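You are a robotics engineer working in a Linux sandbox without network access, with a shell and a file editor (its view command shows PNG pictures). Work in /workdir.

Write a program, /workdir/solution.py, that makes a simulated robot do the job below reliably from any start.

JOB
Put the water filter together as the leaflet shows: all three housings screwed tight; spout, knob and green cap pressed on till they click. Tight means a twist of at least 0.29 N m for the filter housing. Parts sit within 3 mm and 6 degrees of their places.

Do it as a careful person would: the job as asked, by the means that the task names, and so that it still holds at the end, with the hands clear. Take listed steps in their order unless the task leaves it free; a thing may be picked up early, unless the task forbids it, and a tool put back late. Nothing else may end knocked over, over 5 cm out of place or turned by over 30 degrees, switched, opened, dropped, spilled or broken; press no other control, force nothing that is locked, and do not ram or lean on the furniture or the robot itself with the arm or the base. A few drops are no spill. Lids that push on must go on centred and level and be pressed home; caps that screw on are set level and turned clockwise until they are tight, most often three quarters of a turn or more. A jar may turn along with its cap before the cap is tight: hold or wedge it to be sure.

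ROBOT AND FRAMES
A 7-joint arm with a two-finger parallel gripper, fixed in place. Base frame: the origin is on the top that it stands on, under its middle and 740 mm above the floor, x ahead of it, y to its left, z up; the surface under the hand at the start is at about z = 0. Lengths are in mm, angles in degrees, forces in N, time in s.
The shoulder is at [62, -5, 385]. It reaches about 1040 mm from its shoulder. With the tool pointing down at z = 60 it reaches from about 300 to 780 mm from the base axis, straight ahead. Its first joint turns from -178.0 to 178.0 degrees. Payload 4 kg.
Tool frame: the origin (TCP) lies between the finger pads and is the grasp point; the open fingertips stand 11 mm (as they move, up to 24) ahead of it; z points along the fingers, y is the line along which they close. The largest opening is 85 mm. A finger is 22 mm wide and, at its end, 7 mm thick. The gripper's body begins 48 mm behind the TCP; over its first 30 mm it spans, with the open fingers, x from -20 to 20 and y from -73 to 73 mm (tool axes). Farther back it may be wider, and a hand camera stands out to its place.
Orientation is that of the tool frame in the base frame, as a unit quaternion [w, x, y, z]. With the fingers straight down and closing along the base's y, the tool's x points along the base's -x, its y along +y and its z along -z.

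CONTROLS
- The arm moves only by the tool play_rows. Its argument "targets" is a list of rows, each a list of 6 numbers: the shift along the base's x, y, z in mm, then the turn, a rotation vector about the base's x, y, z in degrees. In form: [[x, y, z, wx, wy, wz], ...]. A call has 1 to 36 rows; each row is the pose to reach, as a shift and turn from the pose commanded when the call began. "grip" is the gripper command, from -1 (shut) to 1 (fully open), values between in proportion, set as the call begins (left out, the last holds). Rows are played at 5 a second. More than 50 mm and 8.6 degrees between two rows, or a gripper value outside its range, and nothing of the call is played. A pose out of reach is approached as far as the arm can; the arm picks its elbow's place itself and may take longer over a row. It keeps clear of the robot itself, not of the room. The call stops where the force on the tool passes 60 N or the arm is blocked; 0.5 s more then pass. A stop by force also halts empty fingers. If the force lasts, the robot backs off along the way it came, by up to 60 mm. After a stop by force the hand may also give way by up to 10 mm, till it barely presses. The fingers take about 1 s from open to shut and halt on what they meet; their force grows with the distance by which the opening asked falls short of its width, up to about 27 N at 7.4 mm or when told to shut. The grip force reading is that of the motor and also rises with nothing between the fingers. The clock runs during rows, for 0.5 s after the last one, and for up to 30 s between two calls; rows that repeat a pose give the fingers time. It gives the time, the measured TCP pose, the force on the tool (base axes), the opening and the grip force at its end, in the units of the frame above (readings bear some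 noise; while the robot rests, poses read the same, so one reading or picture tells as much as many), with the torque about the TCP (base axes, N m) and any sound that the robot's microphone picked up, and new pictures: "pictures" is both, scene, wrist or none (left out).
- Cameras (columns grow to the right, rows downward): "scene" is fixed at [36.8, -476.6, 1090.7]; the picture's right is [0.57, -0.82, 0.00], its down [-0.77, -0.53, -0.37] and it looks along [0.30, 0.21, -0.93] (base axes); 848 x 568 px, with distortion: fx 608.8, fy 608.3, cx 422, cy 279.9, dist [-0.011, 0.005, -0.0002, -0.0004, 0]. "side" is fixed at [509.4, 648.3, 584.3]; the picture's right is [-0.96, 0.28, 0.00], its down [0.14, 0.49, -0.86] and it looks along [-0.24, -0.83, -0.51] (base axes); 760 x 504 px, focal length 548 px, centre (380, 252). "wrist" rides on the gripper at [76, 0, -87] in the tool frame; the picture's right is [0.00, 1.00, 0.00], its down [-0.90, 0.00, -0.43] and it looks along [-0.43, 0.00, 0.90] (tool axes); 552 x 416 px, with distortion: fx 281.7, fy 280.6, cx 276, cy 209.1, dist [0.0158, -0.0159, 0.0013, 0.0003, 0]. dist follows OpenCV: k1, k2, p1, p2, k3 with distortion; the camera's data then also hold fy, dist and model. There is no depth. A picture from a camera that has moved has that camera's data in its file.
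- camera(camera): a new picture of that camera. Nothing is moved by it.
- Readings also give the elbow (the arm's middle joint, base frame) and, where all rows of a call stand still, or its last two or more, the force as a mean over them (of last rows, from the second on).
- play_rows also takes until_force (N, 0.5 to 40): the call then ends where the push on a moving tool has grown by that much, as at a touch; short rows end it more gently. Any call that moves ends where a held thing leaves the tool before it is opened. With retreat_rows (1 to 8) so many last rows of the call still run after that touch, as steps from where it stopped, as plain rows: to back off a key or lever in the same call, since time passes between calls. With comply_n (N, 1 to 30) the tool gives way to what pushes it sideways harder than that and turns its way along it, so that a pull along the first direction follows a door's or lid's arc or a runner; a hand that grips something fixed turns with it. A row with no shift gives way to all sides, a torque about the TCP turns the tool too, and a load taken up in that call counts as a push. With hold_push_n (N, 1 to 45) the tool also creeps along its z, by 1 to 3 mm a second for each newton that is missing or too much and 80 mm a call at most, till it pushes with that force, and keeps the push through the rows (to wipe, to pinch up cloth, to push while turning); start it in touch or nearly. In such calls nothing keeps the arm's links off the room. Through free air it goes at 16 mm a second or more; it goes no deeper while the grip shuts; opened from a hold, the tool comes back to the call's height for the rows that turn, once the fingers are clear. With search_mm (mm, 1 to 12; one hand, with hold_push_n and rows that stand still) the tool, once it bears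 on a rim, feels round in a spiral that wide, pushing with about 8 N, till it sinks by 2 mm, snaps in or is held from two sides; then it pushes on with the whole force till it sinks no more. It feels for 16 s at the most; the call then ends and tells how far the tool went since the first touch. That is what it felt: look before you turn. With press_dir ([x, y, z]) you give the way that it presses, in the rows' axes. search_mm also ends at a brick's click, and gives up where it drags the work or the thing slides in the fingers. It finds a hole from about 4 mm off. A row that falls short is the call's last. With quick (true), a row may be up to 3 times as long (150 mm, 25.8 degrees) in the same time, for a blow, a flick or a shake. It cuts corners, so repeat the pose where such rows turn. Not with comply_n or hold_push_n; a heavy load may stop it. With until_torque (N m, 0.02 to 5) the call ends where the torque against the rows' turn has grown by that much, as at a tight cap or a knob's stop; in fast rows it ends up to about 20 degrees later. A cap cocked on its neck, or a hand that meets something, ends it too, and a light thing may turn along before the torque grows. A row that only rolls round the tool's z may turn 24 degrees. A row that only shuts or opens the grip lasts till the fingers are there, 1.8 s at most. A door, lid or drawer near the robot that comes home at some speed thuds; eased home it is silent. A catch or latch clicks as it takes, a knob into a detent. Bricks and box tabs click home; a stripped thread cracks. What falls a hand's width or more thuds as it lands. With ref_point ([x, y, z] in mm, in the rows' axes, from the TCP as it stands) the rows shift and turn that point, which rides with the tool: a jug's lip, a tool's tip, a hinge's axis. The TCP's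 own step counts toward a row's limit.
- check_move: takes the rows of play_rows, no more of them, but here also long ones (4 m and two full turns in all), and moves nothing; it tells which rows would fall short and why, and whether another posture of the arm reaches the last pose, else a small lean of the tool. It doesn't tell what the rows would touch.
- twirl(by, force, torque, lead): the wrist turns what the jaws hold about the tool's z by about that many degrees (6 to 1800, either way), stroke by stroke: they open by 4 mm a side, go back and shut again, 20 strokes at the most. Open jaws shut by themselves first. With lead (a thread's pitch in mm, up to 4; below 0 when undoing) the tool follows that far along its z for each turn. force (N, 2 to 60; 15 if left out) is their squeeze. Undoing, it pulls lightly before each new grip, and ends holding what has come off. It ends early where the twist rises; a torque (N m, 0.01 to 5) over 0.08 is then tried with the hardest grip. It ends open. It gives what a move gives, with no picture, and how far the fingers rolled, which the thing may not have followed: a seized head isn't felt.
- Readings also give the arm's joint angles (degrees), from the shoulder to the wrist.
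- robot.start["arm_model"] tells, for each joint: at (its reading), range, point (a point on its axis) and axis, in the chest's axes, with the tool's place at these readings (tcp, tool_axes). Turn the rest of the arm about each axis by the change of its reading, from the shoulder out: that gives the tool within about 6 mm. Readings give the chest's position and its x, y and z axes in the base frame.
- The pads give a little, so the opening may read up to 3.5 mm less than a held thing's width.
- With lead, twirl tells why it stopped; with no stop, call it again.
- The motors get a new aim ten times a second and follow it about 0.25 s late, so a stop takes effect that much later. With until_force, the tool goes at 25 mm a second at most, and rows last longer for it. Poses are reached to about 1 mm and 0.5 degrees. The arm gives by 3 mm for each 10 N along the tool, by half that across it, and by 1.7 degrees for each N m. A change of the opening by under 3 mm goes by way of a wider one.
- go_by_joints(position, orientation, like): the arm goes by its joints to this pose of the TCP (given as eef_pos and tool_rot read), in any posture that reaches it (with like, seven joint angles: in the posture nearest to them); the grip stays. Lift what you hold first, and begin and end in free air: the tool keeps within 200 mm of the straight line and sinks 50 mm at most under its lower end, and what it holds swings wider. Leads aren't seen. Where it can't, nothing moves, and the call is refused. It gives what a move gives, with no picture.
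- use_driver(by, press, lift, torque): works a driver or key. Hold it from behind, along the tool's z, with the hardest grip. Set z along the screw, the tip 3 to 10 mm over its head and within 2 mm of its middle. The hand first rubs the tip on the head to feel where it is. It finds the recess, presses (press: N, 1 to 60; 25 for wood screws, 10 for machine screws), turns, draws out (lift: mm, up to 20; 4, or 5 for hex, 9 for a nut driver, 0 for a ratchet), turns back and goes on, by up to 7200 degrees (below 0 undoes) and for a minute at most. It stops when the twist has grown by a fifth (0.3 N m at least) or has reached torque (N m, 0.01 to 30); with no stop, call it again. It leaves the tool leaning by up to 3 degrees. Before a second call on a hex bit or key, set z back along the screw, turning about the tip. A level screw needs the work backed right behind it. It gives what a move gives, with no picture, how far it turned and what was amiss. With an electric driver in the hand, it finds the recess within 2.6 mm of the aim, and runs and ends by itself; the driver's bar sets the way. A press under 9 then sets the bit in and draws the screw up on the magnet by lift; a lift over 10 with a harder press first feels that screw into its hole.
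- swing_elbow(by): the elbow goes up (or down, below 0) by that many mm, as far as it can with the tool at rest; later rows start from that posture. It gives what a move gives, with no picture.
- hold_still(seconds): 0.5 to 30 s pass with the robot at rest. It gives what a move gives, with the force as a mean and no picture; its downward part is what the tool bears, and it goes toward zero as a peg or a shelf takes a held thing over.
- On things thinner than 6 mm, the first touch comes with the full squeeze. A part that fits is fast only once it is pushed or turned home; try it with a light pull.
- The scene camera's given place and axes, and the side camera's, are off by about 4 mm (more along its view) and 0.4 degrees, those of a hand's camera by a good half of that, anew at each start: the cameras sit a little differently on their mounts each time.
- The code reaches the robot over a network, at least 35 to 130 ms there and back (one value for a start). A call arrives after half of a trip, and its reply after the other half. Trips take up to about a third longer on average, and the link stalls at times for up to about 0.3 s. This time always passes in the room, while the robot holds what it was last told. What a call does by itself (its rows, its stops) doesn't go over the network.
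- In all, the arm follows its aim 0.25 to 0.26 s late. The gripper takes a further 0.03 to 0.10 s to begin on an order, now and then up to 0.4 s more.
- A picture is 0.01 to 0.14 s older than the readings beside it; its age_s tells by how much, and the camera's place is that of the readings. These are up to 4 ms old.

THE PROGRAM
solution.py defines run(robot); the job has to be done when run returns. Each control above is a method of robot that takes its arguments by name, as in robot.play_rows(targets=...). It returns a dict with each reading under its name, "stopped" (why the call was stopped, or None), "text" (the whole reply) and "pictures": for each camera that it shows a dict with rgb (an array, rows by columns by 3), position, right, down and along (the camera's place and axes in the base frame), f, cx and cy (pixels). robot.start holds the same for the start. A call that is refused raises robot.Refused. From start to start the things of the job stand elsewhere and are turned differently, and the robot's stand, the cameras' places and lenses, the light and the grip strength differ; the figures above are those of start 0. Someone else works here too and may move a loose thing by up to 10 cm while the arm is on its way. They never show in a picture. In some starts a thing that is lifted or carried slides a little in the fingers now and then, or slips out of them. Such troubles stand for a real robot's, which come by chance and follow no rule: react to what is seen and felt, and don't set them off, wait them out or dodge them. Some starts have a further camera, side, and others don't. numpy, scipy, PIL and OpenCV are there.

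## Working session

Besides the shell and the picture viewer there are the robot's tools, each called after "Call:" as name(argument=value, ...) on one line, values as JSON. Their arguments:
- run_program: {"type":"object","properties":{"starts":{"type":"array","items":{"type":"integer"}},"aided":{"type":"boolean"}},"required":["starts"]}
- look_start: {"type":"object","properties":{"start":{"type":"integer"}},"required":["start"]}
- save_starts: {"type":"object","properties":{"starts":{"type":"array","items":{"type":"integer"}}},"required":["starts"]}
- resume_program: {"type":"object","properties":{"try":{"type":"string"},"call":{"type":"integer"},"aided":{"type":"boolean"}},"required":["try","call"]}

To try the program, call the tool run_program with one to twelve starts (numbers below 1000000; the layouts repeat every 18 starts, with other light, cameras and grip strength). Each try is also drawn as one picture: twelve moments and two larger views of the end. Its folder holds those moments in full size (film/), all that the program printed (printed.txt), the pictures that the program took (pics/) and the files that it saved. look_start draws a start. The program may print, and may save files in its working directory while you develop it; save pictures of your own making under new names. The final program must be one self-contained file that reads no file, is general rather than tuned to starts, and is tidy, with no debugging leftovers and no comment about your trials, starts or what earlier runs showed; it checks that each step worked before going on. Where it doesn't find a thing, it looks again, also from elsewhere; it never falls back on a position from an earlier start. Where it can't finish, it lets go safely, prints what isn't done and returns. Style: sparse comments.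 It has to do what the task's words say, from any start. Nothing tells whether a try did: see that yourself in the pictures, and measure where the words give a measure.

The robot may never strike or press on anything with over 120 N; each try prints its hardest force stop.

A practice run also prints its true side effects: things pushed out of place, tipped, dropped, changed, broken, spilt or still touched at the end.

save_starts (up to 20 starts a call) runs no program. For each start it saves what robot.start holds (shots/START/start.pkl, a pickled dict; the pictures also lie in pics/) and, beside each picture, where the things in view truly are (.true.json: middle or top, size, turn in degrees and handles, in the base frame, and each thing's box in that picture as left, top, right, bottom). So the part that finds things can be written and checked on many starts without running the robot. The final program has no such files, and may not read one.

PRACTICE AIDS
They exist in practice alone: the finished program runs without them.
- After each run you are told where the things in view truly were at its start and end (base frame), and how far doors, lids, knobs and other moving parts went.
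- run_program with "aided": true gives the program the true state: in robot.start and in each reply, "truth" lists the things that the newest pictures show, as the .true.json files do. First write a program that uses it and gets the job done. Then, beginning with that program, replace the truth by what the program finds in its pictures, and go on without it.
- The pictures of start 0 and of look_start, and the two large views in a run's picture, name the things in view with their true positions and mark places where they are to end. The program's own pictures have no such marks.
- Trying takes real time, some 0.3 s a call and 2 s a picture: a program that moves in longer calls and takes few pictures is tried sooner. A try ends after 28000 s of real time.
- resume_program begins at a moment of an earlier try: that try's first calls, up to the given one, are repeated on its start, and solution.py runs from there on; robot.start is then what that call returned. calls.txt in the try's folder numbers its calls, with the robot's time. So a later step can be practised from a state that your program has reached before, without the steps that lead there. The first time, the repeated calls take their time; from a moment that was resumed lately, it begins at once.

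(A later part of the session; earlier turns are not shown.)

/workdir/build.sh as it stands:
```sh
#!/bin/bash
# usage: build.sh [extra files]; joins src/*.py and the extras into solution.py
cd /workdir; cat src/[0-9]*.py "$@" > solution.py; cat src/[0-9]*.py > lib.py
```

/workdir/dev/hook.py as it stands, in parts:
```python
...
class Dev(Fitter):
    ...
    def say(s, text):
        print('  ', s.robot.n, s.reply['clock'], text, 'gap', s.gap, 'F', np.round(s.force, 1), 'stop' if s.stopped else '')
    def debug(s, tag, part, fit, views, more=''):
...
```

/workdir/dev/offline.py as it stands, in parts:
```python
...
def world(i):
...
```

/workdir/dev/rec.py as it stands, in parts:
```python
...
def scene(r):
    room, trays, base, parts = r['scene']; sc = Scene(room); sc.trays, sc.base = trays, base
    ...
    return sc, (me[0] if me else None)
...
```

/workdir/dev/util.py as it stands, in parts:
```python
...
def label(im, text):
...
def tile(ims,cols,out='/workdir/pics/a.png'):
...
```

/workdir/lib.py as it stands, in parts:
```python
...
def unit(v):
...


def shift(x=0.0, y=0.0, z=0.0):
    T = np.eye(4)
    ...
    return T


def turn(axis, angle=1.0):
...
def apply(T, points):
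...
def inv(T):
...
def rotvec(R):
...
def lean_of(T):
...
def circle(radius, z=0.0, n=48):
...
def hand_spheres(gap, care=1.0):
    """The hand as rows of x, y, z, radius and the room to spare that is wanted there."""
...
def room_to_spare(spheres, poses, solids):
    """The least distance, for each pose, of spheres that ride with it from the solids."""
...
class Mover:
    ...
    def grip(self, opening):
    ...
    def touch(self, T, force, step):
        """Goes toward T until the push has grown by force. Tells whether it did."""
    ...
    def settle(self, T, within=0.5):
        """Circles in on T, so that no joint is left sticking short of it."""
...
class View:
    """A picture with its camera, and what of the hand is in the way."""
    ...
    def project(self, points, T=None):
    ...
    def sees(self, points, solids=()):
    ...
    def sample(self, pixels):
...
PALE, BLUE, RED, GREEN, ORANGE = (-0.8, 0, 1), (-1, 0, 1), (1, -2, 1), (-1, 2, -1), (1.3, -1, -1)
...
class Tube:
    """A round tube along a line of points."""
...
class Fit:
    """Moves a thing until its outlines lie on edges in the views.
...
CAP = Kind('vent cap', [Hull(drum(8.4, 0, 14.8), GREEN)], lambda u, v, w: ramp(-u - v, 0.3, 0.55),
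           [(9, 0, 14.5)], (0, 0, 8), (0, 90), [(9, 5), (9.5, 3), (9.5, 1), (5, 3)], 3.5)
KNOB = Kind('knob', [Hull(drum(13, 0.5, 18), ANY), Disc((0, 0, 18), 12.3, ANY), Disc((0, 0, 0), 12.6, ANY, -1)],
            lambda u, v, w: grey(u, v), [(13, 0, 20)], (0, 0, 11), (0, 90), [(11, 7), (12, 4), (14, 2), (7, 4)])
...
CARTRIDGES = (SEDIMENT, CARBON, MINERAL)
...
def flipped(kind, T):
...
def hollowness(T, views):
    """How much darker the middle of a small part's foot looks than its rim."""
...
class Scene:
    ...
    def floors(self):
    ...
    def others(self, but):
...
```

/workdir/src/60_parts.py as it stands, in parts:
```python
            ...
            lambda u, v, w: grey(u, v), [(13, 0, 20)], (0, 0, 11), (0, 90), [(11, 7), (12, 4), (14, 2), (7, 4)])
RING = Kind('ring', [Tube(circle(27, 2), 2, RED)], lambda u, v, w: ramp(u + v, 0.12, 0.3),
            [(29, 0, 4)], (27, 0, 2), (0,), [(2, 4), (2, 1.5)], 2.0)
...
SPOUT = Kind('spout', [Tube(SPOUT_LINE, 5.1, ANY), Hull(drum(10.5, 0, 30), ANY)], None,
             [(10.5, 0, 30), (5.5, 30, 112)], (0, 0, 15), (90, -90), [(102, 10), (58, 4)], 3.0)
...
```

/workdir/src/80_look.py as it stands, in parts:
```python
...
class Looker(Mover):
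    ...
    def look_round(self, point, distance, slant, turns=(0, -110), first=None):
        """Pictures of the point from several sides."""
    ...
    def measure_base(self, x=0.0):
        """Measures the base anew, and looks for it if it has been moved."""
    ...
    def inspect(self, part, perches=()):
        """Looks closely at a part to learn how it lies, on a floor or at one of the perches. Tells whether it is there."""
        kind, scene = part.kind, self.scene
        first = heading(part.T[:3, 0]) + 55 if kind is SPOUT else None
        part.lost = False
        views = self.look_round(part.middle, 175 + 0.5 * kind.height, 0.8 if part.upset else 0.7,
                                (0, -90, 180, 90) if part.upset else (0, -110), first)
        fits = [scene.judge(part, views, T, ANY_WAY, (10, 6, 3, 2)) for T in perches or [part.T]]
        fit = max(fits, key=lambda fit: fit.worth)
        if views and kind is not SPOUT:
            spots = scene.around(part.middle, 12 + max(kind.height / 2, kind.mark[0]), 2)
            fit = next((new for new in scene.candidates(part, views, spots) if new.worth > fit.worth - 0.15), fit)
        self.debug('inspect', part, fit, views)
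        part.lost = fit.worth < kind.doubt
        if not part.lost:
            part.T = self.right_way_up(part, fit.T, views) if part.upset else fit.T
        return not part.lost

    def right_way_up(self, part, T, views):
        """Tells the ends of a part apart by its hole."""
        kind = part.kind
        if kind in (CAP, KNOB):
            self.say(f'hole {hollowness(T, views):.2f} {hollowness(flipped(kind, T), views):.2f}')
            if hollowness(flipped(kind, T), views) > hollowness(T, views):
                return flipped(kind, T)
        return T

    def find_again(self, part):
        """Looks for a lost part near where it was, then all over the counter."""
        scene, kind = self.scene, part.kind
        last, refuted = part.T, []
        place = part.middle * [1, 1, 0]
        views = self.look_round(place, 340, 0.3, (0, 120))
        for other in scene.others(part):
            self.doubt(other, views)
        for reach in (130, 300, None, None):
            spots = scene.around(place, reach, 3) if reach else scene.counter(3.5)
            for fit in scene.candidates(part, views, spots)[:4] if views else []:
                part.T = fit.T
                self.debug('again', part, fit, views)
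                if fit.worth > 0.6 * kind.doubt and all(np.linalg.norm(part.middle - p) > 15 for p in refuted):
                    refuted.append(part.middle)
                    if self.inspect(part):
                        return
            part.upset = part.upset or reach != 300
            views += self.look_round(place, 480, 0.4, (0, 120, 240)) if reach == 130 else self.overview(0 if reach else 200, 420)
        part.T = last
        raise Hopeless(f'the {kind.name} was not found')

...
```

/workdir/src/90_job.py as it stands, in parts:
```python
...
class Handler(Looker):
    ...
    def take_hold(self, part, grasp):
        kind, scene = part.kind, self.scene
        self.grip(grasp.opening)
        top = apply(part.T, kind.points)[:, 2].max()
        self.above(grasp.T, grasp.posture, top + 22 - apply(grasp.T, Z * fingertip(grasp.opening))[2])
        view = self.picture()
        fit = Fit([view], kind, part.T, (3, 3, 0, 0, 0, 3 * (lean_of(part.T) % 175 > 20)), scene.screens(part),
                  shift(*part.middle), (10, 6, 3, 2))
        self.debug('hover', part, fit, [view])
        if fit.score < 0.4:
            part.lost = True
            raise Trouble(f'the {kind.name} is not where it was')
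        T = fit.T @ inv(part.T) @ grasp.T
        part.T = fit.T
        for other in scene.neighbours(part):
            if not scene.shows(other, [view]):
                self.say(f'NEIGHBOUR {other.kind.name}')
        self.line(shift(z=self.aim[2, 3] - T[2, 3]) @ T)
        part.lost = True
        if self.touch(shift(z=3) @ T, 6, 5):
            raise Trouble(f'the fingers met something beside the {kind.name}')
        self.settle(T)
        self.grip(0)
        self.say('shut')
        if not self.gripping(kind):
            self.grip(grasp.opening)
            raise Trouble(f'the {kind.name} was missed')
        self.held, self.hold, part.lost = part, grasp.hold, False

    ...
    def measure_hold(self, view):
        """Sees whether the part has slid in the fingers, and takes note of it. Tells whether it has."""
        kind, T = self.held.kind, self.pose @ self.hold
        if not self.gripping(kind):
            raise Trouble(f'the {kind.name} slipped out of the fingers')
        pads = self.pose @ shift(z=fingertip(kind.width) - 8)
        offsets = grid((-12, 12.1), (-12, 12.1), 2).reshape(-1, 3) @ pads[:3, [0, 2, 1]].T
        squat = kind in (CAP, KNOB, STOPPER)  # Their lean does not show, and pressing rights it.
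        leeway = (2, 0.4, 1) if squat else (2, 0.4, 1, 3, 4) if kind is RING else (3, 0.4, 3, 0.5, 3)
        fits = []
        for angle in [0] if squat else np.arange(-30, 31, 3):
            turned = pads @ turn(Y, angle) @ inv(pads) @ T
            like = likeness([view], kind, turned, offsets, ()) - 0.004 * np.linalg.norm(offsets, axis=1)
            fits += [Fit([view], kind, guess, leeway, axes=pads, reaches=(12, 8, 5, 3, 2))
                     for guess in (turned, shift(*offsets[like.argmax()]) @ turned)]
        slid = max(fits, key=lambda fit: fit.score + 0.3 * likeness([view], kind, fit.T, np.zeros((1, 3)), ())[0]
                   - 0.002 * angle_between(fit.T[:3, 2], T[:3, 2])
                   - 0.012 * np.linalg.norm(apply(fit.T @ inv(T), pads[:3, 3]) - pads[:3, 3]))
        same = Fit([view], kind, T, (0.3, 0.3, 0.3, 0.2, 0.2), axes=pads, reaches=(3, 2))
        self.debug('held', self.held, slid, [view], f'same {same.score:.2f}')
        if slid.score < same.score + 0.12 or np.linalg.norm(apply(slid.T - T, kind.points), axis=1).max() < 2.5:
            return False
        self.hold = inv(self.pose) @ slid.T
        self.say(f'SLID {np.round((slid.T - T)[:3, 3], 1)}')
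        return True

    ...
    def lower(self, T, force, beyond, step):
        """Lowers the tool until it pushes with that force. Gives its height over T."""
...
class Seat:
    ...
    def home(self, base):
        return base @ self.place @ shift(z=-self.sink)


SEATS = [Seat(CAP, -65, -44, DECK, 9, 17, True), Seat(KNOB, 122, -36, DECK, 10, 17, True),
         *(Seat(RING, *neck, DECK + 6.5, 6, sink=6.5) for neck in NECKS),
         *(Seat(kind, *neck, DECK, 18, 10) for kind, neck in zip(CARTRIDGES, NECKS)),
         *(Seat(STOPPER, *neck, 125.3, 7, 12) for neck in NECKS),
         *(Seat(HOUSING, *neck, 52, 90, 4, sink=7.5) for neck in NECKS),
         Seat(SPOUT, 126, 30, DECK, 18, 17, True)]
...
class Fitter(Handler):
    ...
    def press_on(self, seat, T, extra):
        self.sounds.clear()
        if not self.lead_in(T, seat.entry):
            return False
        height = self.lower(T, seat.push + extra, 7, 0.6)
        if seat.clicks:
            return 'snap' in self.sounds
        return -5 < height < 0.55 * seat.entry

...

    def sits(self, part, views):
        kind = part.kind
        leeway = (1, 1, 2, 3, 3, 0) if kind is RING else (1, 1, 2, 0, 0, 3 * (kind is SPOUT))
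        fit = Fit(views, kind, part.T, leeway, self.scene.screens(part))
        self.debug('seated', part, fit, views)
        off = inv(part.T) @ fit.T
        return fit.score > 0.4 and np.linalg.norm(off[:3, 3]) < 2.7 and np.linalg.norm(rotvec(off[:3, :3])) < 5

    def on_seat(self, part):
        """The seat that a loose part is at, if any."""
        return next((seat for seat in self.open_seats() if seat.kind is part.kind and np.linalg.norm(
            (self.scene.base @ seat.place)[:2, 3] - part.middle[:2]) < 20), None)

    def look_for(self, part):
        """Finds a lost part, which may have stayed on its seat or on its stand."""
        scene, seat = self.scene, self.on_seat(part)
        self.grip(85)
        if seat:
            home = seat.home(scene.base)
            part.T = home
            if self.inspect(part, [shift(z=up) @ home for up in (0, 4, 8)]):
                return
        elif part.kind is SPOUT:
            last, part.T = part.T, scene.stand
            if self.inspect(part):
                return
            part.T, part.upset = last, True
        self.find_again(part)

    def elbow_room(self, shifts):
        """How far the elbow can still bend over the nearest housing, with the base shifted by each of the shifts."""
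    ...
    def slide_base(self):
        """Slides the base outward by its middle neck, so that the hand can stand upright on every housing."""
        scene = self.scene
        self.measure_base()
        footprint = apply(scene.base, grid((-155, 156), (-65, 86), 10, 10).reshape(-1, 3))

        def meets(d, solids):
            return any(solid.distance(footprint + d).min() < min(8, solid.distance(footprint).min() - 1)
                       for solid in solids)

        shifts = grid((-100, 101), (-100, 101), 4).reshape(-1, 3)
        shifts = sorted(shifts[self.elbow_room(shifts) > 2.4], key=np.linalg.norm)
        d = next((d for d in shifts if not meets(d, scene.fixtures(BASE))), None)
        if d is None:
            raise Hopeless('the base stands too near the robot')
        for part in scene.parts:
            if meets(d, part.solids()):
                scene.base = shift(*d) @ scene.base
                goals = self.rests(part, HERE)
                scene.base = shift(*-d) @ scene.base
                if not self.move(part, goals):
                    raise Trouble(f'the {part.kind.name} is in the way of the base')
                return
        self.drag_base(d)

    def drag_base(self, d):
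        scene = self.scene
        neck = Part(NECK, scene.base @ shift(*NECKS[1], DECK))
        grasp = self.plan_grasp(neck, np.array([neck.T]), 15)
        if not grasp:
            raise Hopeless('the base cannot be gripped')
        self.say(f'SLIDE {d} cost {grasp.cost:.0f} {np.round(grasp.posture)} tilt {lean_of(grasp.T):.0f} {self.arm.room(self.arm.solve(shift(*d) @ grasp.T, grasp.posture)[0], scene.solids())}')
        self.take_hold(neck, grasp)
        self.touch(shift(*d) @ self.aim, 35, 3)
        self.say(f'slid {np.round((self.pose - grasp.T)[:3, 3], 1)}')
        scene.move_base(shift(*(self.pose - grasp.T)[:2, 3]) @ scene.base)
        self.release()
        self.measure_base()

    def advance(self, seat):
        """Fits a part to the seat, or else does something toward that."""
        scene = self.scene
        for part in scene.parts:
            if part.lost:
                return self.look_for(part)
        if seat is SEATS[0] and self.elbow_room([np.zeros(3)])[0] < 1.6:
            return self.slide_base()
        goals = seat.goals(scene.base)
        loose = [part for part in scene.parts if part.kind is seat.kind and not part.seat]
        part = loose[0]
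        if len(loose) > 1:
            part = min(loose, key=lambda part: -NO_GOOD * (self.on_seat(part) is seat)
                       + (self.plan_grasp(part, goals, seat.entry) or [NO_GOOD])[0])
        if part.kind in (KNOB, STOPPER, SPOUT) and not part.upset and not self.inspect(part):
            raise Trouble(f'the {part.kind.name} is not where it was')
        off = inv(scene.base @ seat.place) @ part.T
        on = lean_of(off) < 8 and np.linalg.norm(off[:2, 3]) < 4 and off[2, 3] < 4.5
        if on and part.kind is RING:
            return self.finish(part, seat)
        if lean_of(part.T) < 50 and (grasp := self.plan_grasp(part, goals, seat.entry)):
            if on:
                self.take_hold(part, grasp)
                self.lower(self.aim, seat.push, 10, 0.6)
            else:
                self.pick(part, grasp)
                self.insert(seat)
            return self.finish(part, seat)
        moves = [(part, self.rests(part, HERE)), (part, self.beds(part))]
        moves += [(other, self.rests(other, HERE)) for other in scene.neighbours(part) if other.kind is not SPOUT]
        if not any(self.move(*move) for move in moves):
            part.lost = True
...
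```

```bash
cd /workdir && cat dev/hook.py dev/drop.py dev/sus.py dev/rec.py dev/offline.py dev/ed.py dev/util.py dev/short.py; ls runs | tail -8
```

```text
import json, pickle, time, traceback
np.set_printoptions(suppress=True, linewidth=200)
KEYS = {'vent cap': 'vent', 'ring': 'ring', 'knob': 'knob', 'stopper': 'stopper', 'housing': 'housing', 'spout': 'spout'}
class Spy:
    def __init__(s, robot): s.r = robot; s.truth = robot.start.get('truth'); s.n = 0; s.start = robot.start; s.Refused = robot.Refused
    def __getattr__(s, name):
        f = getattr(s.r, name)
        def call(**k):
            r = f(**k); s.n += 1
            if r.get('truth'): s.truth = r['truth']
            if r.get('heard') or (r['stopped'] and "row's line" not in r['stopped']): print('   ~', s.n, name, r['stopped'], r.get('heard', ''))
            return r
        return call
class Dev(Fitter):
    records = []
    def picture(s):
        v = super().picture(); v.n = s.robot.n; v.gap = s.gap; v.tool = s.pose; return v
    def advance(s, seat):
        print(seat.kind.name.upper(), s.robot.n, s.reply['clock']); return super().advance(seat)
    def say(s, text):
        print('  ', s.robot.n, s.reply['clock'], text, 'gap', s.gap, 'F', np.round(s.force, 1), 'stop' if s.stopped else '')
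    def debug(s, tag, part, fit, views, more=''):
        name = part.kind.name if part else 'base'
        line = f'{tag} {name} {[v.n for v in views]} score {fit.score:.2f} seen {fit.seen:.1f} p {np.round(getattr(fit, "p", np.zeros(6))[:6], 1)} lean {angle_between(fit.T[:3, 2], Z):.0f}'
        if hasattr(fit, 'worth'): line += f' worth {fit.worth:.2f}'
        line += ' ' + more
        t = None
        if part and s.robot.truth:
            c = apply(fit.T, (27 * (part.kind is SPOUT), 0, part.kind.height / 2))
            ts = [t for t in s.robot.truth if KEYS.get(name, name.split()[0]) in t['name']]
            if ts:
                t = min(ts, key=lambda t: np.linalg.norm(t['centre'] - c)); line += f' err {np.round(c - t["centre"], 1)} true tilt {t["tilt"]}'
        print('  ', line)
        s.records.append(dict(tag=tag, name=name, T=fit.T, prior=s.pose @ s.hold if tag == 'held' else part.T if part else s.scene.base, truth=t, score=fit.score,
                              views=[(v.n, v.T, v.gap, v.tool) for v in views], scene=(s.scene.room, s.scene.trays, s.scene.base, [(p.kind.name, p.T, p is part) for p in s.scene.parts if p is part or not p.lost])))
        pickle.dump(s.records, open('records.pkl', 'wb'))
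    def survey(m):
        super().survey()
        print('survey', m.reply['clock'], 'mount', np.round(m.mount[:3, 3], 1), np.round(rotvec(m.mount[:3, :3]), 2), 'bias', np.round(m.bias, 1), 'missing', [p.kind.name for p in m.scene.parts if p.lost])
real_run = run
def run(robot):
    import sys
    global Fitter
    so = sys.stdout; out = sys.stdout = open('log.txt', 'w', buffering=1)
    Fitter = globals().get('Test', Dev); spy = Spy(robot)
    try:
        real_run(spy)
    except Exception as e:
        traceback.print_exc(file=out); print('FAIL ' + repr(e))
    out.close(); sys.stdout = so
    L = open('log.txt').read().splitlines(); print(L[-1], spy.n, 'calls;', sum('Trying' in l for l in L), 'troubles')

class Test(Dev):
    dropped = set()
    def insert(s, seat):
        key = (seat.kind.name, SEATS.index(seat) % 3 == 0 and seat.kind in (HOUSING, STOPPER, RING))
        if key not in s.dropped:
            s.dropped.add(key); rng = np.random.default_rng(int(s.reply['clock'] * 10))
            s.rise(rng.uniform(10, 50) + 40 * (seat.kind is HOUSING))
            T = s.aim @ turn(Y, rng.choice([-1, 1]) * rng.uniform(15, 40))
            q, spare = s.arm.solve(T, s.joints)
            if spare[0] > 0 and room_to_spare(s.spheres(), T, s.obstacles() + ROBOT_BODY)[0] > 3: s.line(T)
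            print('   DROP', s.robot.n, np.round(s.pose[:3, 3]), 'lean', round(lean_of(s.pose @ s.hold)))
            s.grip(85); s.grip(0)
            raise Trouble('test drop')
        return super().insert(seat)
"""prints the suspicious lines of logs"""
import sys, re, numpy as np, glob
for f in sys.argv[1:]:
    print('==', f); head = ''
    for l in open(f + '/log.txt'):
        l = l.rstrip(); show = False
        if not l.startswith(' '): 
            head = l
            if not re.match(r'[A-Z ]+ \d', l) or l.startswith('DONE'): print(l[:200])
            continue
        m = re.search(r'err \[([^\]]*)\]', l); p = re.search(r' p \[([^\]]*)\]', l); s = re.search(r'score ([\d.]+)', l); t = re.search(r'true tilt (\d+)', l); le = re.search(r'lean (\d+)', l)
        if s:
            if float(s[1]) < 0.55: show = True
            if m and np.abs(np.array(m[1].split(), float)).max() > 2.2: show = True
            if p and ('held' in l or 'base' in l or 'seated' in l or 'hover' in l):
                v = np.abs(np.array(p[1].split(), float))
                if v[:3].max() > 2 or v[3:].max() > (6 if 'held' in l else 1.5): show = True
            if t and le and abs(int(t[1]) - int(le[1])) > 5: show = True
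        elif 'lowered' in l:
            v = np.array(re.search(r'\[([^\]]*)\]', l)[1].split(), float)
            if abs(v[2]) > 2.2 or np.abs(v[:2]).max() > 1.5: show = True
        elif re.search(r'shut gap|twirl|~.*changed by as much.*snap$', l): show = 'twirl:' in l and not re.search(r' (720|3[3-8]\d)\.0 ', l)
        else: show = True
        if show: print('  ', head.split(' ')[0][:5], re.sub(r' +', ' ', l)[:170])
from dev.data import *
ALL = {k.name: k for k in KINDS.values()}
def load(d):
    calls = [l.split() for l in open(d + '/calls.txt')]
    cams = [int(c[0]) for c in calls if c[3] == 'camera']
    fs = sorted((f for f in glob.glob(d + '/pics/*.png') if not os.path.basename(f).startswith('000')), key=lambda f: int(os.path.basename(f).split('_')[0]))
    files = dict(zip(cams, fs)); R = pickle.load(open(d + '/records.pkl', 'rb'))
    for r in R: r['files'] = files; r['dir'] = d; r['kind'] = ALL.get(r['name'], BASE)
    return R
def views(r):
    out = []
    for n, T, gap, tool in r['views']:
        v = V(r['files'][n], gap, tool); v.T = T; v.gap = gap; out.append(v)
    return out
def scene(r):
    room, trays, base, parts = r['scene']; sc = Scene(room); sc.trays, sc.base = trays, base
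    sc.parts = [Part(ALL[n], T) for n, T, _ in parts]; me = [p for p, q in zip(sc.parts, parts) if q[2]]
    return sc, (me[0] if me else None)
def recs(pat, tag=None, name=None):
    return [r for d in sorted(glob.glob(pat)) for r in load(d) if (tag is None or r['tag'] == tag) and (name is None or name in r['name'])]
from dev.data import *
import sys, time
class Fake:
    def __init__(s, i): s.start = pickle.load(open(f'shots/{i}/start.pkl', 'rb'))
def world(i):
    m = Fitter(Fake(i)); T = things(i)
    R = [t for t in T if t['name'] == 'sealing ring']
    F = shift(*np.mean([t['centre'][:2] for t in R], 0)) @ turn(Z, R[0]['yaw'] + 90)
    sc = m.scene = Scene(F); sc.trays = [F @ inv(RACK)]
    for t in T:
        k = key(t)
        if k == 'base': sc.base = tpose(t) @ shift(y=-9.5)
        elif k == 'spout':
            S = shift(*t['centre'][:2]) @ turn(Z, t['yaw']) @ shift(-28)
            sc.trays.append(S @ turn(Z, 90) @ shift(20.3, -46.8)); sc.stand = sc.spout_stand(); sc.parts.append(Part(SPOUT, sc.stand))
        elif t['tilt'] > 20:
            P = resting(KINDS[k], 41)[0][(i * 5) % 24]; sc.parts.append(Part(KINDS[k], shift(*t['centre'][:2]) @ P))
        else:
            P = tpose(t); P[2, 3] = 12 if k == 'ring' else sc.on_floor(P[None, :3, 3])[0, 2]; sc.parts.append(Part(KINDS[k], P))
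    return m
if __name__ == '__main__':
  for i in map(int, sys.argv[1:]):
    m = world(i); out = []; t0 = time.time()
    for seat in SEATS:
        goal = m.scene.base @ seat.place; goals = seat.goals(m.scene.base)
        loose = [p for p in m.scene.parts if p.kind is seat.kind and not p.seat]
        if not loose: out.append('none'); continue
        plans = [m.plan_grasp(p, goals, seat.entry) or (1e4, None, 0, 0, 0) for p in loose]; k = int(np.argmin([p[0] for p in plans])); c, T, q, o, _ = plans[k]
        out.append('%s:%s' % (seat.kind.name[:3], 'XXXX' if T is None else '%d/%d' % (c, angle_between(T[:3, 2], -Z))))
        loose[k].T, loose[k].seat = goal @ shift(z=-seat.sink), seat
    print(i, ' '.join(out), round(time.time() - t0), flush=True)
def sub(f, a, b):
    f='/workdir/'+f; s=open(f).read(); assert s.count(a)==1, (f, s.count(a), a); open(f,'w').write(s.replace(a,b))
def cut(f, a, b, new):
    f='/workdir/'+f; s=open(f).read(); assert s.count(a)==1, (f, s.count(a), a); i=s.index(a); j=s.index(b,i) if b else len(s); open(f,'w').write(s[:i]+new+s[j:])
import sys; sys.path.insert(0,'/workdir')
from lib import *
import geo, glob, json
CAM = shift(76, 0, -87); CAM[:3, :3] = Rotation.from_matrix(np.transpose([[0,1,0],[-.9026,0,-.4305],[-.4305,0,.9026]])).as_matrix()
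def V(f, gap=85, pose=None):
    v = View(geo.load(f[:-4] if f.endswith('.png') else f))
    if 'wrist' in f:
        v.tool = v.T @ inv(CAM) if pose is None else np.array(pose)
        v.hand = hand_solids(v.tool, gap)
    return v
def canvas(view, scale=2, gamma=.7):
    return cv2.resize((255*np.clip(view.rgb[:,:,::-1]/255,0,1)**gamma).astype(np.uint8),None,fx=scale,fy=scale,interpolation=cv2.INTER_CUBIC)
def draw(view, pts, col=(0,255,255), im=None, scale=2, r=12):
    if im is None: im=canvas(view, scale)
    for p in pts:
        if np.isfinite(p).all() and np.abs(p).max()<5000: cv2.circle(im,tuple(np.round(((p+.5)*scale-.5)*16).astype(int).tolist()),r,col,-1,cv2.LINE_AA,4)
    return im
def overlay(view, shape, T, scale=2, im=None, solids=(), col=(0,255,255)):
    if im is None: im=canvas(view, scale)
    for k,P,n,c in shape.outlines(view,T,solids):
        draw(view,view.project(apply(T,P)),col,im,scale)
    return im
def crop(im, view, P, size, scale):
    c=((view.project(np.array(P,float))+.5)*scale).astype(int); im=cv2.copyMakeBorder(im,size,size,size,size,0); c=np.clip(c,0,np.array(im.shape[1::-1])-2*size)+size
    return im[c[1]-size//2:c[1]+size//2,c[0]-size//2:c[0]+size//2].copy()
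def label(im, text):
    cv2.putText(im,str(text),(4,15),0,.45,(0,0,0),3); cv2.putText(im,str(text),(4,15),0,.45,(0,255,255),1); return im
def tile(ims,cols,out='/workdir/pics/a.png'):
    h=max(i.shape[0] for i in ims);w=max(i.shape[1] for i in ims)
    ims=[cv2.copyMakeBorder(i,0,h-i.shape[0],0,w-i.shape[1],0) for i in ims]
    while len(ims)%cols: ims.append(ims[0]*0)
    cv2.imwrite(out,np.vstack([np.hstack(ims[i:i+cols]) for i in range(0,len(ims),cols)]))
"""one line per step"""
import sys, re
for d in sys.argv[1:]:
    print('==', d); out = ''
    for l in open(d + '/log.txt'):
        l = re.sub(r'\s+', ' ', l).strip(); l = re.sub(r' gap [\d.]+ F \[[^\]]*\]', '', l); l = re.sub(r'^\d+ [\d.]+ ', '', l)
        if re.match(r'[A-Z ]+ \d+ [\d.]+$', l) and not l.startswith('DROP'): print(out); out = l.split()[0][:4] + ' ' + l.split()[-2] + ':'; continue
        m = re.match(r'(\w+) (\w+).*score ([\d.]+).*lean (\d+)( worth [\d.]+)?(.*err \[([^\]]*)\] true tilt (\d+))?', l)
        if m:
            e = max(abs(float(x)) for x in m[7].split()) if m[7] else 0
            if m[1] == "base" and float(m[3]) > .6: continue
            l = f"{m[1]} {m[3][1:]}" + (f" w{m[5][8:]}" if m[5] else '') + (f" L{m[4]}/{m[8]}" if int(m[4]) > 5 or int(m[8] or 0) > 5 else '') + (f" e{e}" if e > 2 else '')
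        l = re.sub(r'lowered (\d+): \[.* (\S+) ?\]( stop)?', r'low\1 \2', re.sub(r'\s+\]', ']', l)).replace('Trying again, as ', '! ')
        l = re.sub(r'~ \d+ \w+ (stopped in row \d+: )?', '~', l).replace("the force on the tool changed by as much as was asked; the commanded pose now lies on the row's line, as far along as the tool got", '').replace('it sank and bears again, or is held from two sides', 'sank').replace('; the commanded pose is now the measured one', '').replace('the twist at the wrist rose to the torque asked for', 'tq')
        if l != 'shut': out += ' ' + l[:110] + ';'
    print(out)
020_start1809
021_start17
022_start1808
022_start1809
022_start1811
022_start1815
022_start1816
022_start1817
```

```bash
cd /workdir && cp -r src old/src_022 && python3 - <<'E'
from dev.ed import *
J='src/90_job.py'
sub(J,"self.touch(shift(*d) @ self.aim, 35, 3)","self.touch(shift(*d + 8 * unit(d)) @ self.aim, 35, 3)  # The arm gives under the friction.")
sub(J,"self.elbow_room([np.zeros(3)])[0] < 1.6","self.elbow_room([np.zeros(3)])[0] < 1.3")
sub(J,"height = self.lower(T, seat.push + extra, 7, 0.6)","height = self.lower(T, seat.push + extra, 14, 0.6)")
sub(J,"self.lower(self.aim, seat.push, 10, 0.6)","self.lower(self.aim, seat.push, 14, 0.6)")
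sub('src/60_parts.py',"Tube(circle(27, 2), 2, RED)","Tube(circle(26.4, 2), 2, RED)")
sub(J,"""        if slid.score < same.score + 0.12 or np.linalg.norm(apply(slid.T - T, kind.points), axis=1).max() < 2.5:
""","""        way = np.linalg.norm(apply(slid.T - T, kind.points), axis=1).max()
        if slid.score < same.score + 0.12 or way < (1.2 if kind is RING else 2.5):
""")
sub(J,"""        return base @ self.place @ shift(z=-self.sink)
""","""        return base @ self.place @ shift(z=-self.sink)

    def perches(self, base):
        \"\"\"Poses in which a part may have stuck on its way home; a ring may hang on the rim of its neck.\"\"\"
        if self.kind is RING:
            return [self.home(base) @ turn(Z, yaw) @ shift(27) @ turn(Y, 14) @ shift(-25) for yaw in range(0, 360, 45)]
        return [shift(z=up) @ self.home(base) for up in (4, 8)]
""")
cut(J,"    def sits(self, part, views):","    def on_seat",'''    def sits(self, part, views):
        kind, screens = part.kind, self.scene.screens(part)
        leeway = (1, 1, 1, 2, 2, 0) if kind is RING else (1, 1, 2, 0, 0, 3 * (kind is SPOUT))
        fit = Fit(views, kind, part.T, leeway, screens)
        self.debug('seated', part, fit, views)
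        if kind is RING and any(Fit(views, kind, T, leeway, screens).score > fit.score
                                for T in part.seat.perches(self.scene.base)):
            self.say('COCKED')
            return False
        off = inv(part.T) @ fit.T
        return fit.score > 0.4 and np.linalg.norm(off[:3, 3]) < 2.7 and np.linalg.norm(rotvec(off[:3, :3])) < 5

''')
sub(J,"""            home = seat.home(scene.base)
            part.T = home
            if self.inspect(part, [shift(z=up) @ home for up in (0, 4, 8)]):
""","""            part.T = seat.home(scene.base)
            if self.inspect(part, [part.T, *seat.perches(scene.base)]):
""")
sub('src/80_look.py',"""        views = self.look_round(part.middle, 175 + 0.5 * kind.height, 0.8 if part.upset else 0.7,
                                (0, -90, 180, 90) if part.upset else (0, -110), first)
""","""        views = self.look_round(part.middle, 175 + 0.5 * kind.height, 0.75, (0, -90, 180, 90), first)
""")
E
grep -n "RING" src/*.py; cat runs/022_start1808/log.txt | head -40; sed -n 1,60p runs/022_start1811/log.txt | cut -c1-220
```

```text
src/60_parts.py:50:RING = Kind('ring', [Tube(circle(26.4, 2), 2, RED)], lambda u, v, w: ramp(u + v, 0.12, 0.3),
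src/60_parts.py:52:RING.cores = []
src/70_scene.py:62:    if kind is RING:
src/70_scene.py:122:        return ROBOT_BODY + self.fixtures(but) + [solid for part in self.others(but) if part.kind is not RING
src/70_scene.py:194:                good[good] = (seen & shown[:, good]).sum(0) > (0 if kind is RING else 0.55) * seen.sum(0)
src/70_scene.py:199:                good[near] &= solid.distance(marks[near]) > -4 * (kind is RING)
src/70_scene.py:201:        fits = [self.judge(part, views, T, (3, 3, 0) if abs(T[2, 2]) > 0.99 and kind is not RING else ANY_WAY)
src/80_look.py:131:        scene.parts = [Part(RING, scene.room @ shift(0, y, 12)) for y in (-81, 0, 81)] + [Part(SPOUT, scene.stand)]
src/90_job.py:121:        leeway = (2, 0.4, 1) if squat else (2, 0.4, 1, 3, 4) if kind is RING else (3, 0.4, 3, 0.5, 3)
src/90_job.py:134:        if slid.score < same.score + 0.12 or way < (1.2 if kind is RING else 2.5):
src/90_job.py:246:        if self.kind is RING:
src/90_job.py:252:         *(Seat(RING, *neck, DECK + 6.5, 6, sink=6.5) for neck in NECKS),
src/90_job.py:330:            if kind is RING:
src/90_job.py:355:        leeway = (1, 1, 1, 2, 2, 0) if kind is RING else (1, 1, 2, 0, 0, 3 * (kind is SPOUT))
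src/90_job.py:358:        if kind is RING and any(Fit(views, kind, T, leeway, screens).score > fit.score
src/90_job.py:448:        if on and part.kind is RING:
survey 64.3 mount [-1.8  1.2 -1.3] [ 0.14 -0.13  0.29] bias [0.4 0.3 0.1] missing []
VENT CAP 23 64.3
   base base [26, 28] score 0.95 seen 2.0 p [-0.1 -0.   0.   0.   0.  -0.1] lean 0 
   28 106.5 MOVE carbon cartridge from lean 0 to 0 cost 2 gap 85.3 F [-0.2 -0.3 -0.6] 
   hover carbon cartridge [31] score 0.97 seen 1.0 p [-0.2  0.   0.   0.   0.   0. ] lean 0  err [-0.8 -0.4  0. ] true tilt 0
   35 119.1 shut gap 35.8 F [ 0.2 -0.1 -0. ] 
   held carbon cartridge [39] score 0.94 seen 0.9 p [-0.2  0.  -1.6  0.1  5.7  0. ] lean 0 same 0.90 err [-0.8 -0.4  0.7] true tilt 0
   40 132.7 lowered 3: [ 0.1 -0.6 -1. ] gap 35.8 F [-0.4 -0.8  0.3] stop
   inspect carbon cartridge [45, 48, 51, 55] score 0.97 seen 4.0 p [-0.   0.4  2.  -0.3  0.2  1.7] lean 0 worth 0.91  err [-0.3 -0.2  1.1] true tilt 0
VENT CAP 55 170.1
   base base [58, 60] score 0.91 seen 2.0 p [ 0.2 -0.2  0.   0.   0.   0. ] lean 0 
   60 189.7 SLIDE [32.  0.  0.] cost 81 [-21.  46.   2. 128.   1.  20.   7.] tilt 165 [14.7350696] gap 43.1 F [0.7 0.7 0.7] 
   hover neck [63] score 0.86 seen 1.0 p [-0.1 -0.2  0.   0.   0.   0. ] lean 0 
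   67 201.8 shut gap 47.0 F [-0.3 -0.   0.2] 
   68 204.7 slid [25.8 -0.2 -0.6] gap 47.0 F [-8.1 -0.9 -0.5] 
   base base [72, 74] score 0.96 seen 2.0 p [2.8 6.3 0.  0.  0.  3.8] lean 0 
VENT CAP 74 225.7
   base base [76, 78] score 0.98 seen 2.0 p [0.1 0.1 0.  0.  0.  0. ] lean 0 
   78 245.4 SLIDE [16.  0.  0.] cost 74 [-18.  47.   3. 125.   1.  23.   8.] tilt 165 [11.62008315] gap 58.8 F [ 0.3 -0.1  0.3] 
   hover neck [81] score 0.83 seen 1.0 p [-0.7  0.2  0.   0.   0.   0. ] lean 0 
   87 262.8 shut gap 47.3 F [ 0.  -0.1 -0.1] 
   88 264.6 slid [ 6.7  0.3 -0.2] gap 47.3 F [-11.4  -1.4  -0.2] 
   base base [92, 94] score 0.94 seen 2.0 p [0.5 1.3 0.  0.  0.  1.2] lean 0 
VENT CAP 94 286.4
   base base [96, 98] score 0.95 seen 2.0 p [0.1 0.1 0.  0.  0.  0. ] lean 0 
   98 306.8 SLIDE [12.  0.  0.] cost 72 [-17.  47.   3. 124.   2.  24.   9.] tilt 165 [10.67496278] gap 58.6 F [ 0.2 -0.5  0.5] 
   hover neck [101] score 0.87 seen 1.0 p [ 0.1 -0.3  0.   0.   0.   0. ] lean 0 
   106 321.6 shut gap 47.4 F [0.  0.5 0.1] 
   107 323.4 slid [ 4.9  0.2 -0.4] gap 47.4 F [-10.8  -3.3   2.8] 
   base base [111, 113] score 0.98 seen 2.0 p [0.7 2.4 0.  0.  0.  0.4] lean 0 
VENT CAP 113 345.4
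   base base [115, 117] score 0.95 seen 2.0 p [ 0.1 -0.2  0.   0.   0.   0. ] lean 0 
   117 365.7 SLIDE [ 8. -8.  0.] cost 71 [-17.  47.   3. 124.   2.  24.   9.] tilt 165 [12.07275204] gap 58.8 F [ 0.1  0.3 -0.2] 
   hover neck [120] score 0.87 seen 1.0 p [-0.3 -0.1  0.   0.   0.   0. ] lean 0 
   124 378.8 shut gap 47.2 F [ 0.4 -0.1  0. ] 
   125 380.2 slid [ 2.1 -3.  -0. ] gap 47.2 F [-6.6  7.9  0.3] 
   base base [129, 131] score 0.96 seen 2.0 p [0.4 0.3 0.  0.  0.  0.2] lean 0 
VENT CAP 131 403.0
   base base [133, 135] score 0.96 seen 2.0 p [-0.2 -0.1  0.   0.   0.   0. ] lean 0 
   135 423.4 SLIDE [8. 0. 0.] cost 70 [-21.  45.   1. 131.   0.  12.   3.] tilt 172 [26.52695644] gap 58.9 F [-0.8 -0.4 -0.1] 
survey 61.1 mount [ 1.8 -0.3 -1.3] [ 0.06 -0.03 -0.03] bias [ 0.2 -0.7 -0.1] missing []
VENT CAP 23 61.1
   hover vent cap [27] score 0.85 seen 0.8 p [-0.2  0.2  0.   0.   0.   0. ] lean 0  err [-0.6  0.9  0.2] true tilt 0
   31 104.1 shut gap 17.5 F [ 0.1  0.2 -0.1] 
   held vent cap [35] score 0.76 seen 0.9 p [-0.2  0.2 -0.3  0.   0.   0. ] lean 0 same 0.55 err [-0.5  1.2 -0.6] true tilt 2
   base base [35] score 0.92 seen 0.4 p [-0.3  0.6  0.   0.   0.  -0.1] lean 0 
   40 124.4 lowered 3: [ 0.1 -0.2  0.6] gap 17.5 F [-0.1 -0.1  1.1] stop
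   ~ 41 play_rows stopped in row 13: the force on the tool changed by as much as was asked; the commanded pose now lies on the row's line, as far along as the tool got snap
   41 127.9 lowered 17: [-0.2 -0.3 -0.6] gap 17.5 F [ 1.1 -0.5  1.1] stop
   seated vent cap [44] score 0.90 seen 1.0 p [0.1 0.  0.5 0.  0.  0. ] lean 0  err [-0.3  0.4  0.7] true tilt 0
KNOB 44 130.3
   inspect knob [49, 51] score 0.81 seen 2.0 p [ 2.  -0.6  0.   0.   0.   0. ] lean 0 worth 0.74  err [-0.1  0.4  0. ] true tilt 0
   hover knob [55] score 0.28 seen 1.0 p [-3.2 -0.4  0.   0.   0.   0. ] lean 0  err [ 69.7 -17.    0. ] true tilt 0
Trying again, as the knob is not where it was.
KNOB 56 164.0
   again knob [59, 61] score 0.89 seen 2.0 p [ 2.3 -2.   0.   0.   0.   0. ] lean 0 worth 0.79  err [-0.8  1.4  0. ] true tilt 0
   inspect knob [63, 65] score 0.76 seen 2.0 p [ 1.9 -2.1  0.   0.   0.   0. ] lean 0 worth 0.68  err [-0.9  1.4  0. ] true tilt 0
KNOB 65 185.5
   inspect knob [67, 69] score 0.91 seen 2.0 p [ 0.2 -0.6  0.   0.   0.   0. ] lean 0 worth 0.82  err [-0.7  0.8  0. ] true tilt 0
   hover knob [72] score 0.87 seen 1.0 p [-0.2 -0.1  0.   0.   0.   0. ] lean 0  err [-0.8  0.7  0. ] true tilt 0
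   77 217.2 shut gap 25.6 F [-0.1  0.   0.3] 
   held knob [82] score 0.86 seen 0.8 p [-1.1  0.  -0.9  0.   0.   0. ] lean 0 same 0.86 err [0.2 0.8 0.9] true tilt 0
   base base [82] score 0.81 seen 0.3 p [ 0.3 -0.5  0.   0.   0.   0.1] lean 0 
   ~ 84 play_rows stopped in row 13: the force on the tool changed by as much as was asked; the commanded pose now lies on the row's line, as far along as the tool got snap
   84 232.0 lowered 3: [ 0.2 -0.4  0.9] gap 25.6 F [ 0.   0.4 -3. ] stop
   85 235.9 lowered 17: [ 0.2 -0.4  0.8] gap 25.6 F [ 0.2 -0.2 -0.3] stop
   seated knob [88] score 0.88 seen 1.0 p [0.1 0.4 1.7 0.  0.  0. ] lean 0  err [-0.3  0.3  0.7] true tilt 0
RING 88 238.3
   hover ring [92] score 0.90 seen 1.0 p [-0.1 -0.8  0.   0.   0.   0. ] lean 0  err [-0.2 -0.3 -0. ] true tilt 0
   96 258.5 shut gap 57.1 F [0.1 0.  0.1] 
   held ring [102] score 0.88 seen 0.9 p [-1.1 -0.   0.5  1.  -0.8  0. ] lean 1 same 0.61 err [-0.8  1.2 -1.6] true tilt 2
   base base [102] score 0.77 seen 0.5 p [-0.1 -0.3  0.   0.   0.   0.1] lean 0 
   104 274.3 lowered 3: [-0.1  0.4 -0.3] gap 57.1 F [-0.2  0.6  0.1] 
   seated ring [107] score 1.00 seen 0.6 p [-0.2  0.2  0.2 -0.6  0.3  0. ] lean 1  err [-0.8  1.3  0.2] true tilt 0
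RING 107 276.8
   hover ring [112] score 0.91 seen 1.0 p [-0.3 -0.6  0.   0.   0.   0. ] lean 0  err [-0.3 -0.1 -0. ] true tilt 0
   116 296.2 shut gap 57.1 F [0.2 0.1 0.2] 
   held ring [121] score 0.84 seen 0.9 p [-0.8 -0.1 -0.2 -0.4 -0.8  0. ] lean 1 same 0.75 err [-1.7 -0.8 -2. ] true tilt 1
   base base [121] score 0.82 seen 0.7 p [ 0.3 -0.5  0.   0.   0.  -0.1] lean 0 
   124 312.8 lowered 3: [-0.9  0.5 -0.1] gap 57.1 F [0.7 0.3 0.4] 
   seated ring [127] score 0.99 seen 0.6 p [-0.4 -0.3  0.5  0.2 -0.3  0. ] lean 0  err [-1.   0.5  0.5] true tilt 0
RING 127 315.2
   hover ring [131] score 0.88 seen 1.0 p [-0.7 -1.   0.   0.   0.   0. ] lean 0  err [-0.6 -0.5 -0. ] true tilt 0
   135 330.3 shut gap 57.4 F [-1.2 -0.3  0.3] 
   held ring [139] score 0.94 seen 0.9 p [-0.3 -0.1  0.3  2.1  4.2  0. ] lean 2 same 0.43 err [-1.7  0.2 -0.8] true tilt 2
   base base [139] score 0.72 seen 0.6 p [ 0.  -1.   0.   0.   0.  -0.1] lean 0 
   142 345.8 lowered 3: [0.2 0.2 4.2] gap 57.4 F [ 0.7  0.2 -0.9] stop
   seated ring [145] score 1.00 seen 0.5 p [ 0.5 -0.5  0.7  0.3  0.4  0. ] lean 1  err [-0.8  0.5  0.7] true tilt 0
SEDIMENT CARTRIDGE 145 348.3
   hover sediment cartridge [149] score 0.77 seen 1.0 p [-0. -0.  0.  0.  0.  0.] lean 0  err [-0.1  0.6  0. ] true tilt 0
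   153 363.2 shut gap 35.2 F [0.2 0.2 0.1] 
   held sediment cartridge [157] score 0.93 seen 0.8 p [ 0.8  0.  -1.5  0.1  2.3  0. ] lean 1 same 0.83 err [-0.2  0.6  1.2] true tilt 0
   base base [157] score 0.94 seen 0.6 p [-0.1 -0.4  0.   0.   0.  -0. ] lean 0 
   162 385.4 lowered 3: [ 0.3 -1.  -0.2] gap 35.2 F [ 0.6 -0.3  1.1] stop
   163 387.8 lowered 10: [ 0.2 -0.9 -0.2] gap 35.2 F [ 0.2 -0.8  0.1] stop
   seated sediment cartridge [166] score 0.92 seen 0.8 p [0.6 0.6 0.5 0.  0.  0. ] lean 0  err [-0.5  0.4  0.5] true tilt 0
CARBON CARTRIDGE 166 390.2
   hover carbon cartridge [170] score 0.84 seen 1.0 p [-0.3  0.3  0.   0.   0.   0. ] lean 0  err [-0.9  0.6  0. ] true tilt 0
   174 403.6 shut gap 34.5 F [-0.3  0.1  0.2] 
   held carbon cartridge [178] score 0.98 seen 0.8 p [ 0.2  0.  -0.6  0.2 -5.8  0. ] lean 0 same 0.97 err [-0.8  0.9 -0.1] true tilt 0
```

```bash
cd /workdir && python3 - <<'E'
from dev.ed import *
J='src/90_job.py'; L='src/80_look.py'
sub(J,"""        self.settle(T)
        self.grip(0)
""","""        flat = room_to_spare(hand_spheres(kind.width), T, scene.floors())[0] < 1
        self.settle(shift(z=-1.3 * flat) @ T)  # What lies flat is only caught by fingertips that touch the floor.
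        self.grip(0)
""")
cut(L,"    def right_way_up(self","    def find_again",'''    def right_way_up(self, part, T, views):
        """Tells the ends of a part apart by its hole, or else by how it lay before."""
        kind, other = part.kind, flipped(part.kind, T)
        if kind in (CAP, KNOB):
            self.say(f'hole {hollowness(T, views):.2f} {hollowness(other, views):.2f}')
            return other if hollowness(other, views) > hollowness(T, views) else T
        if kind in CARTRIDGES and lean_of(T) > 45 and T[:3, 2] @ part.T[:3, 2] < 0:
            return other
        return T

''')
sub(L,"""                part.T = fit.T
                self.debug('again', part, fit, views)
""","""                toppled = kind in CARTRIDGES and lean_of(fit.T) > 45  # Its foot is then the end that went less far.
                part.T = flipped(kind, fit.T) if toppled and (fit.T - last)[:2, 3] @ fit.T[:2, 2] < -45 else fit.T
                self.debug('again', part, fit, views)
""")
sub(L,"""        views = self.look_round(place, 340, 0.3, (0, 120))
        for other in scene.others(part):
""","""        self.measure_base()
        views = self.look_round(place, 340, 0.3, (0, 120))
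        for other in scene.others(part):
""")
E
ls shots/3 shots/3/pics; python3 - <<'E'
import cv2, numpy as np, glob
from dev.offline import *
ims=[]
for i in range(18):
    m=world(i); F=m.scene.room
    best=None
    for name,p in m.robot.start['pictures'].items():
        v=View(p); L=F@shift(273)@turn(Y,27.5)
        g=np.stack(np.meshgrid(np.linspace(-116,-548,360),np.linspace(306,0,250)),-1)
        P=apply(L,np.concatenate([np.zeros((250,360,1)),g],-1))
        px=v.project(P); seen=v.sees(P[::10,::10].reshape(-1,3)).mean()
        area=np.linalg.norm(px[125,0]-px[125,-1])*np.linalg.norm(px[0,180]-px[-1,180])*seen**4
        if best is None or area>best[0]: best=(area,name,v.sample(px))
    ims.append(label(np.clip(best[2][:,:,::-1],0,255).astype(np.uint8).copy(),f'{i} {best[1]}'))
tile(ims,5)
E
```

```text
shots/3:
pics
start.pkl

shots/3/pics:
000_scene.json
000_scene.png
000_scene.true.json
000_side.json
000_side.png
000_side.true.json
000_wrist.json
000_wrist.png
000_wrist.true.json
```

View /workdir/pics/a.png

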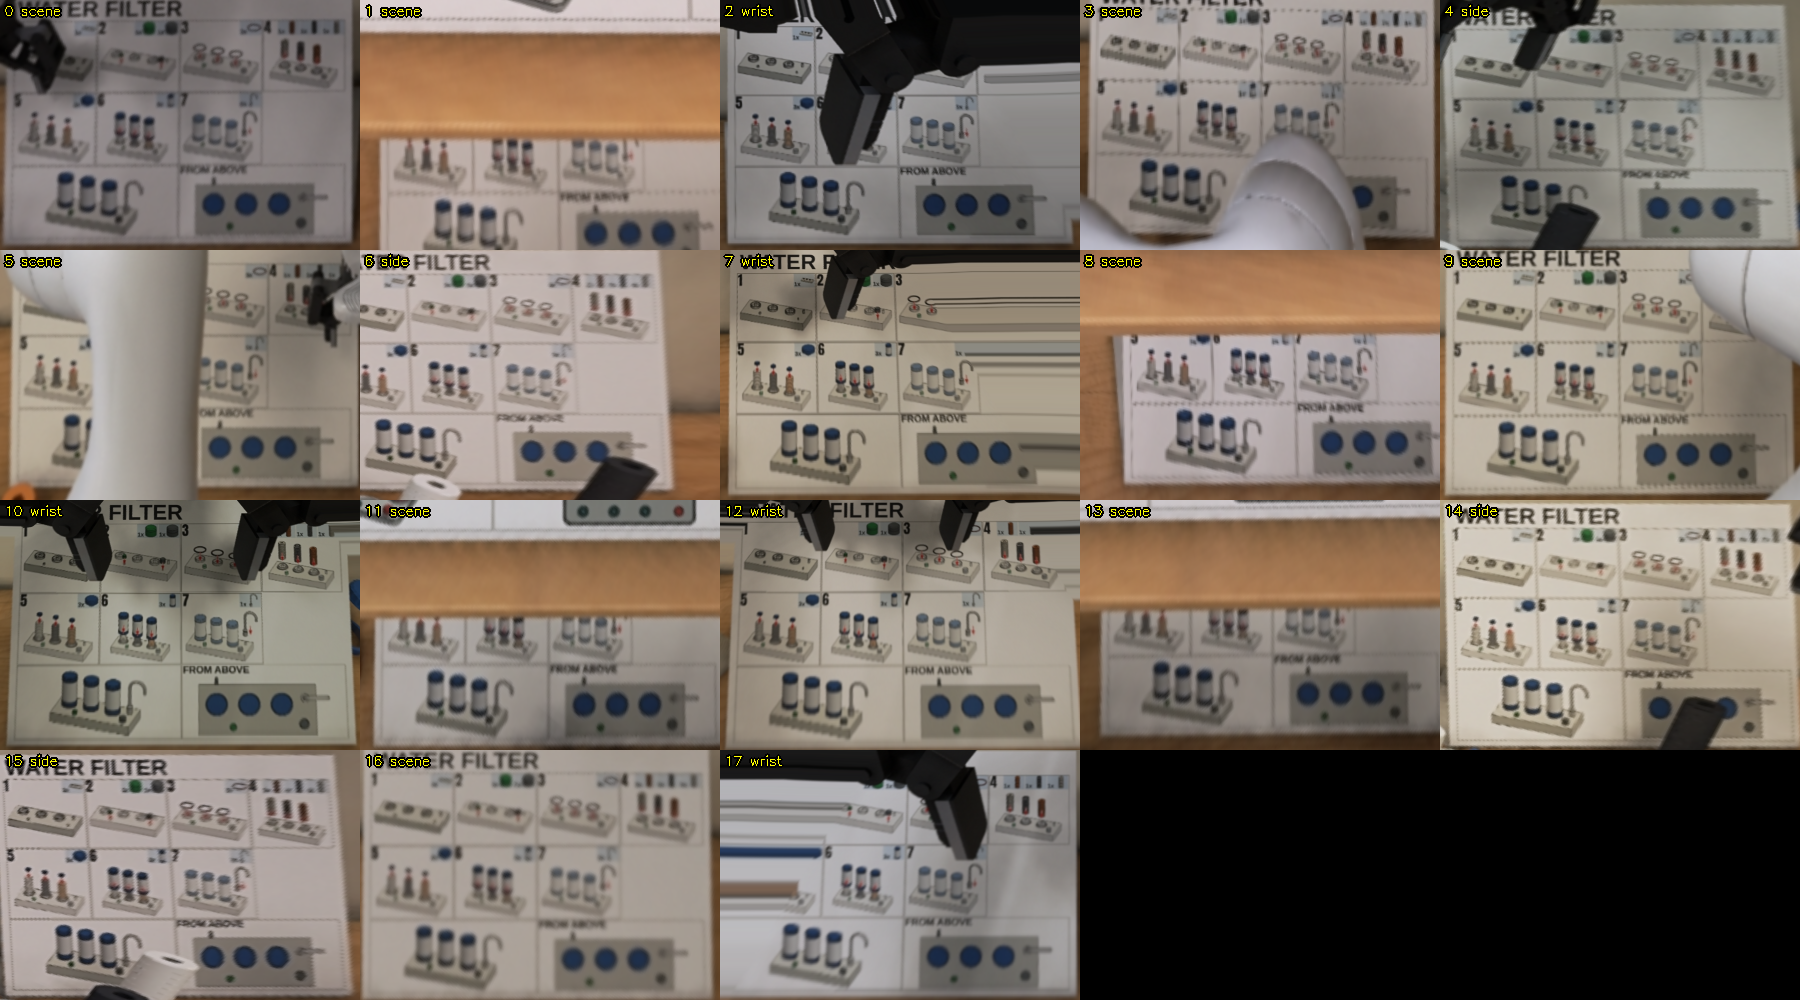

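```bash
cd /workdir && ./build.sh dev/hook.py && python3 -c "import solution"
```

```text
(no output)
```

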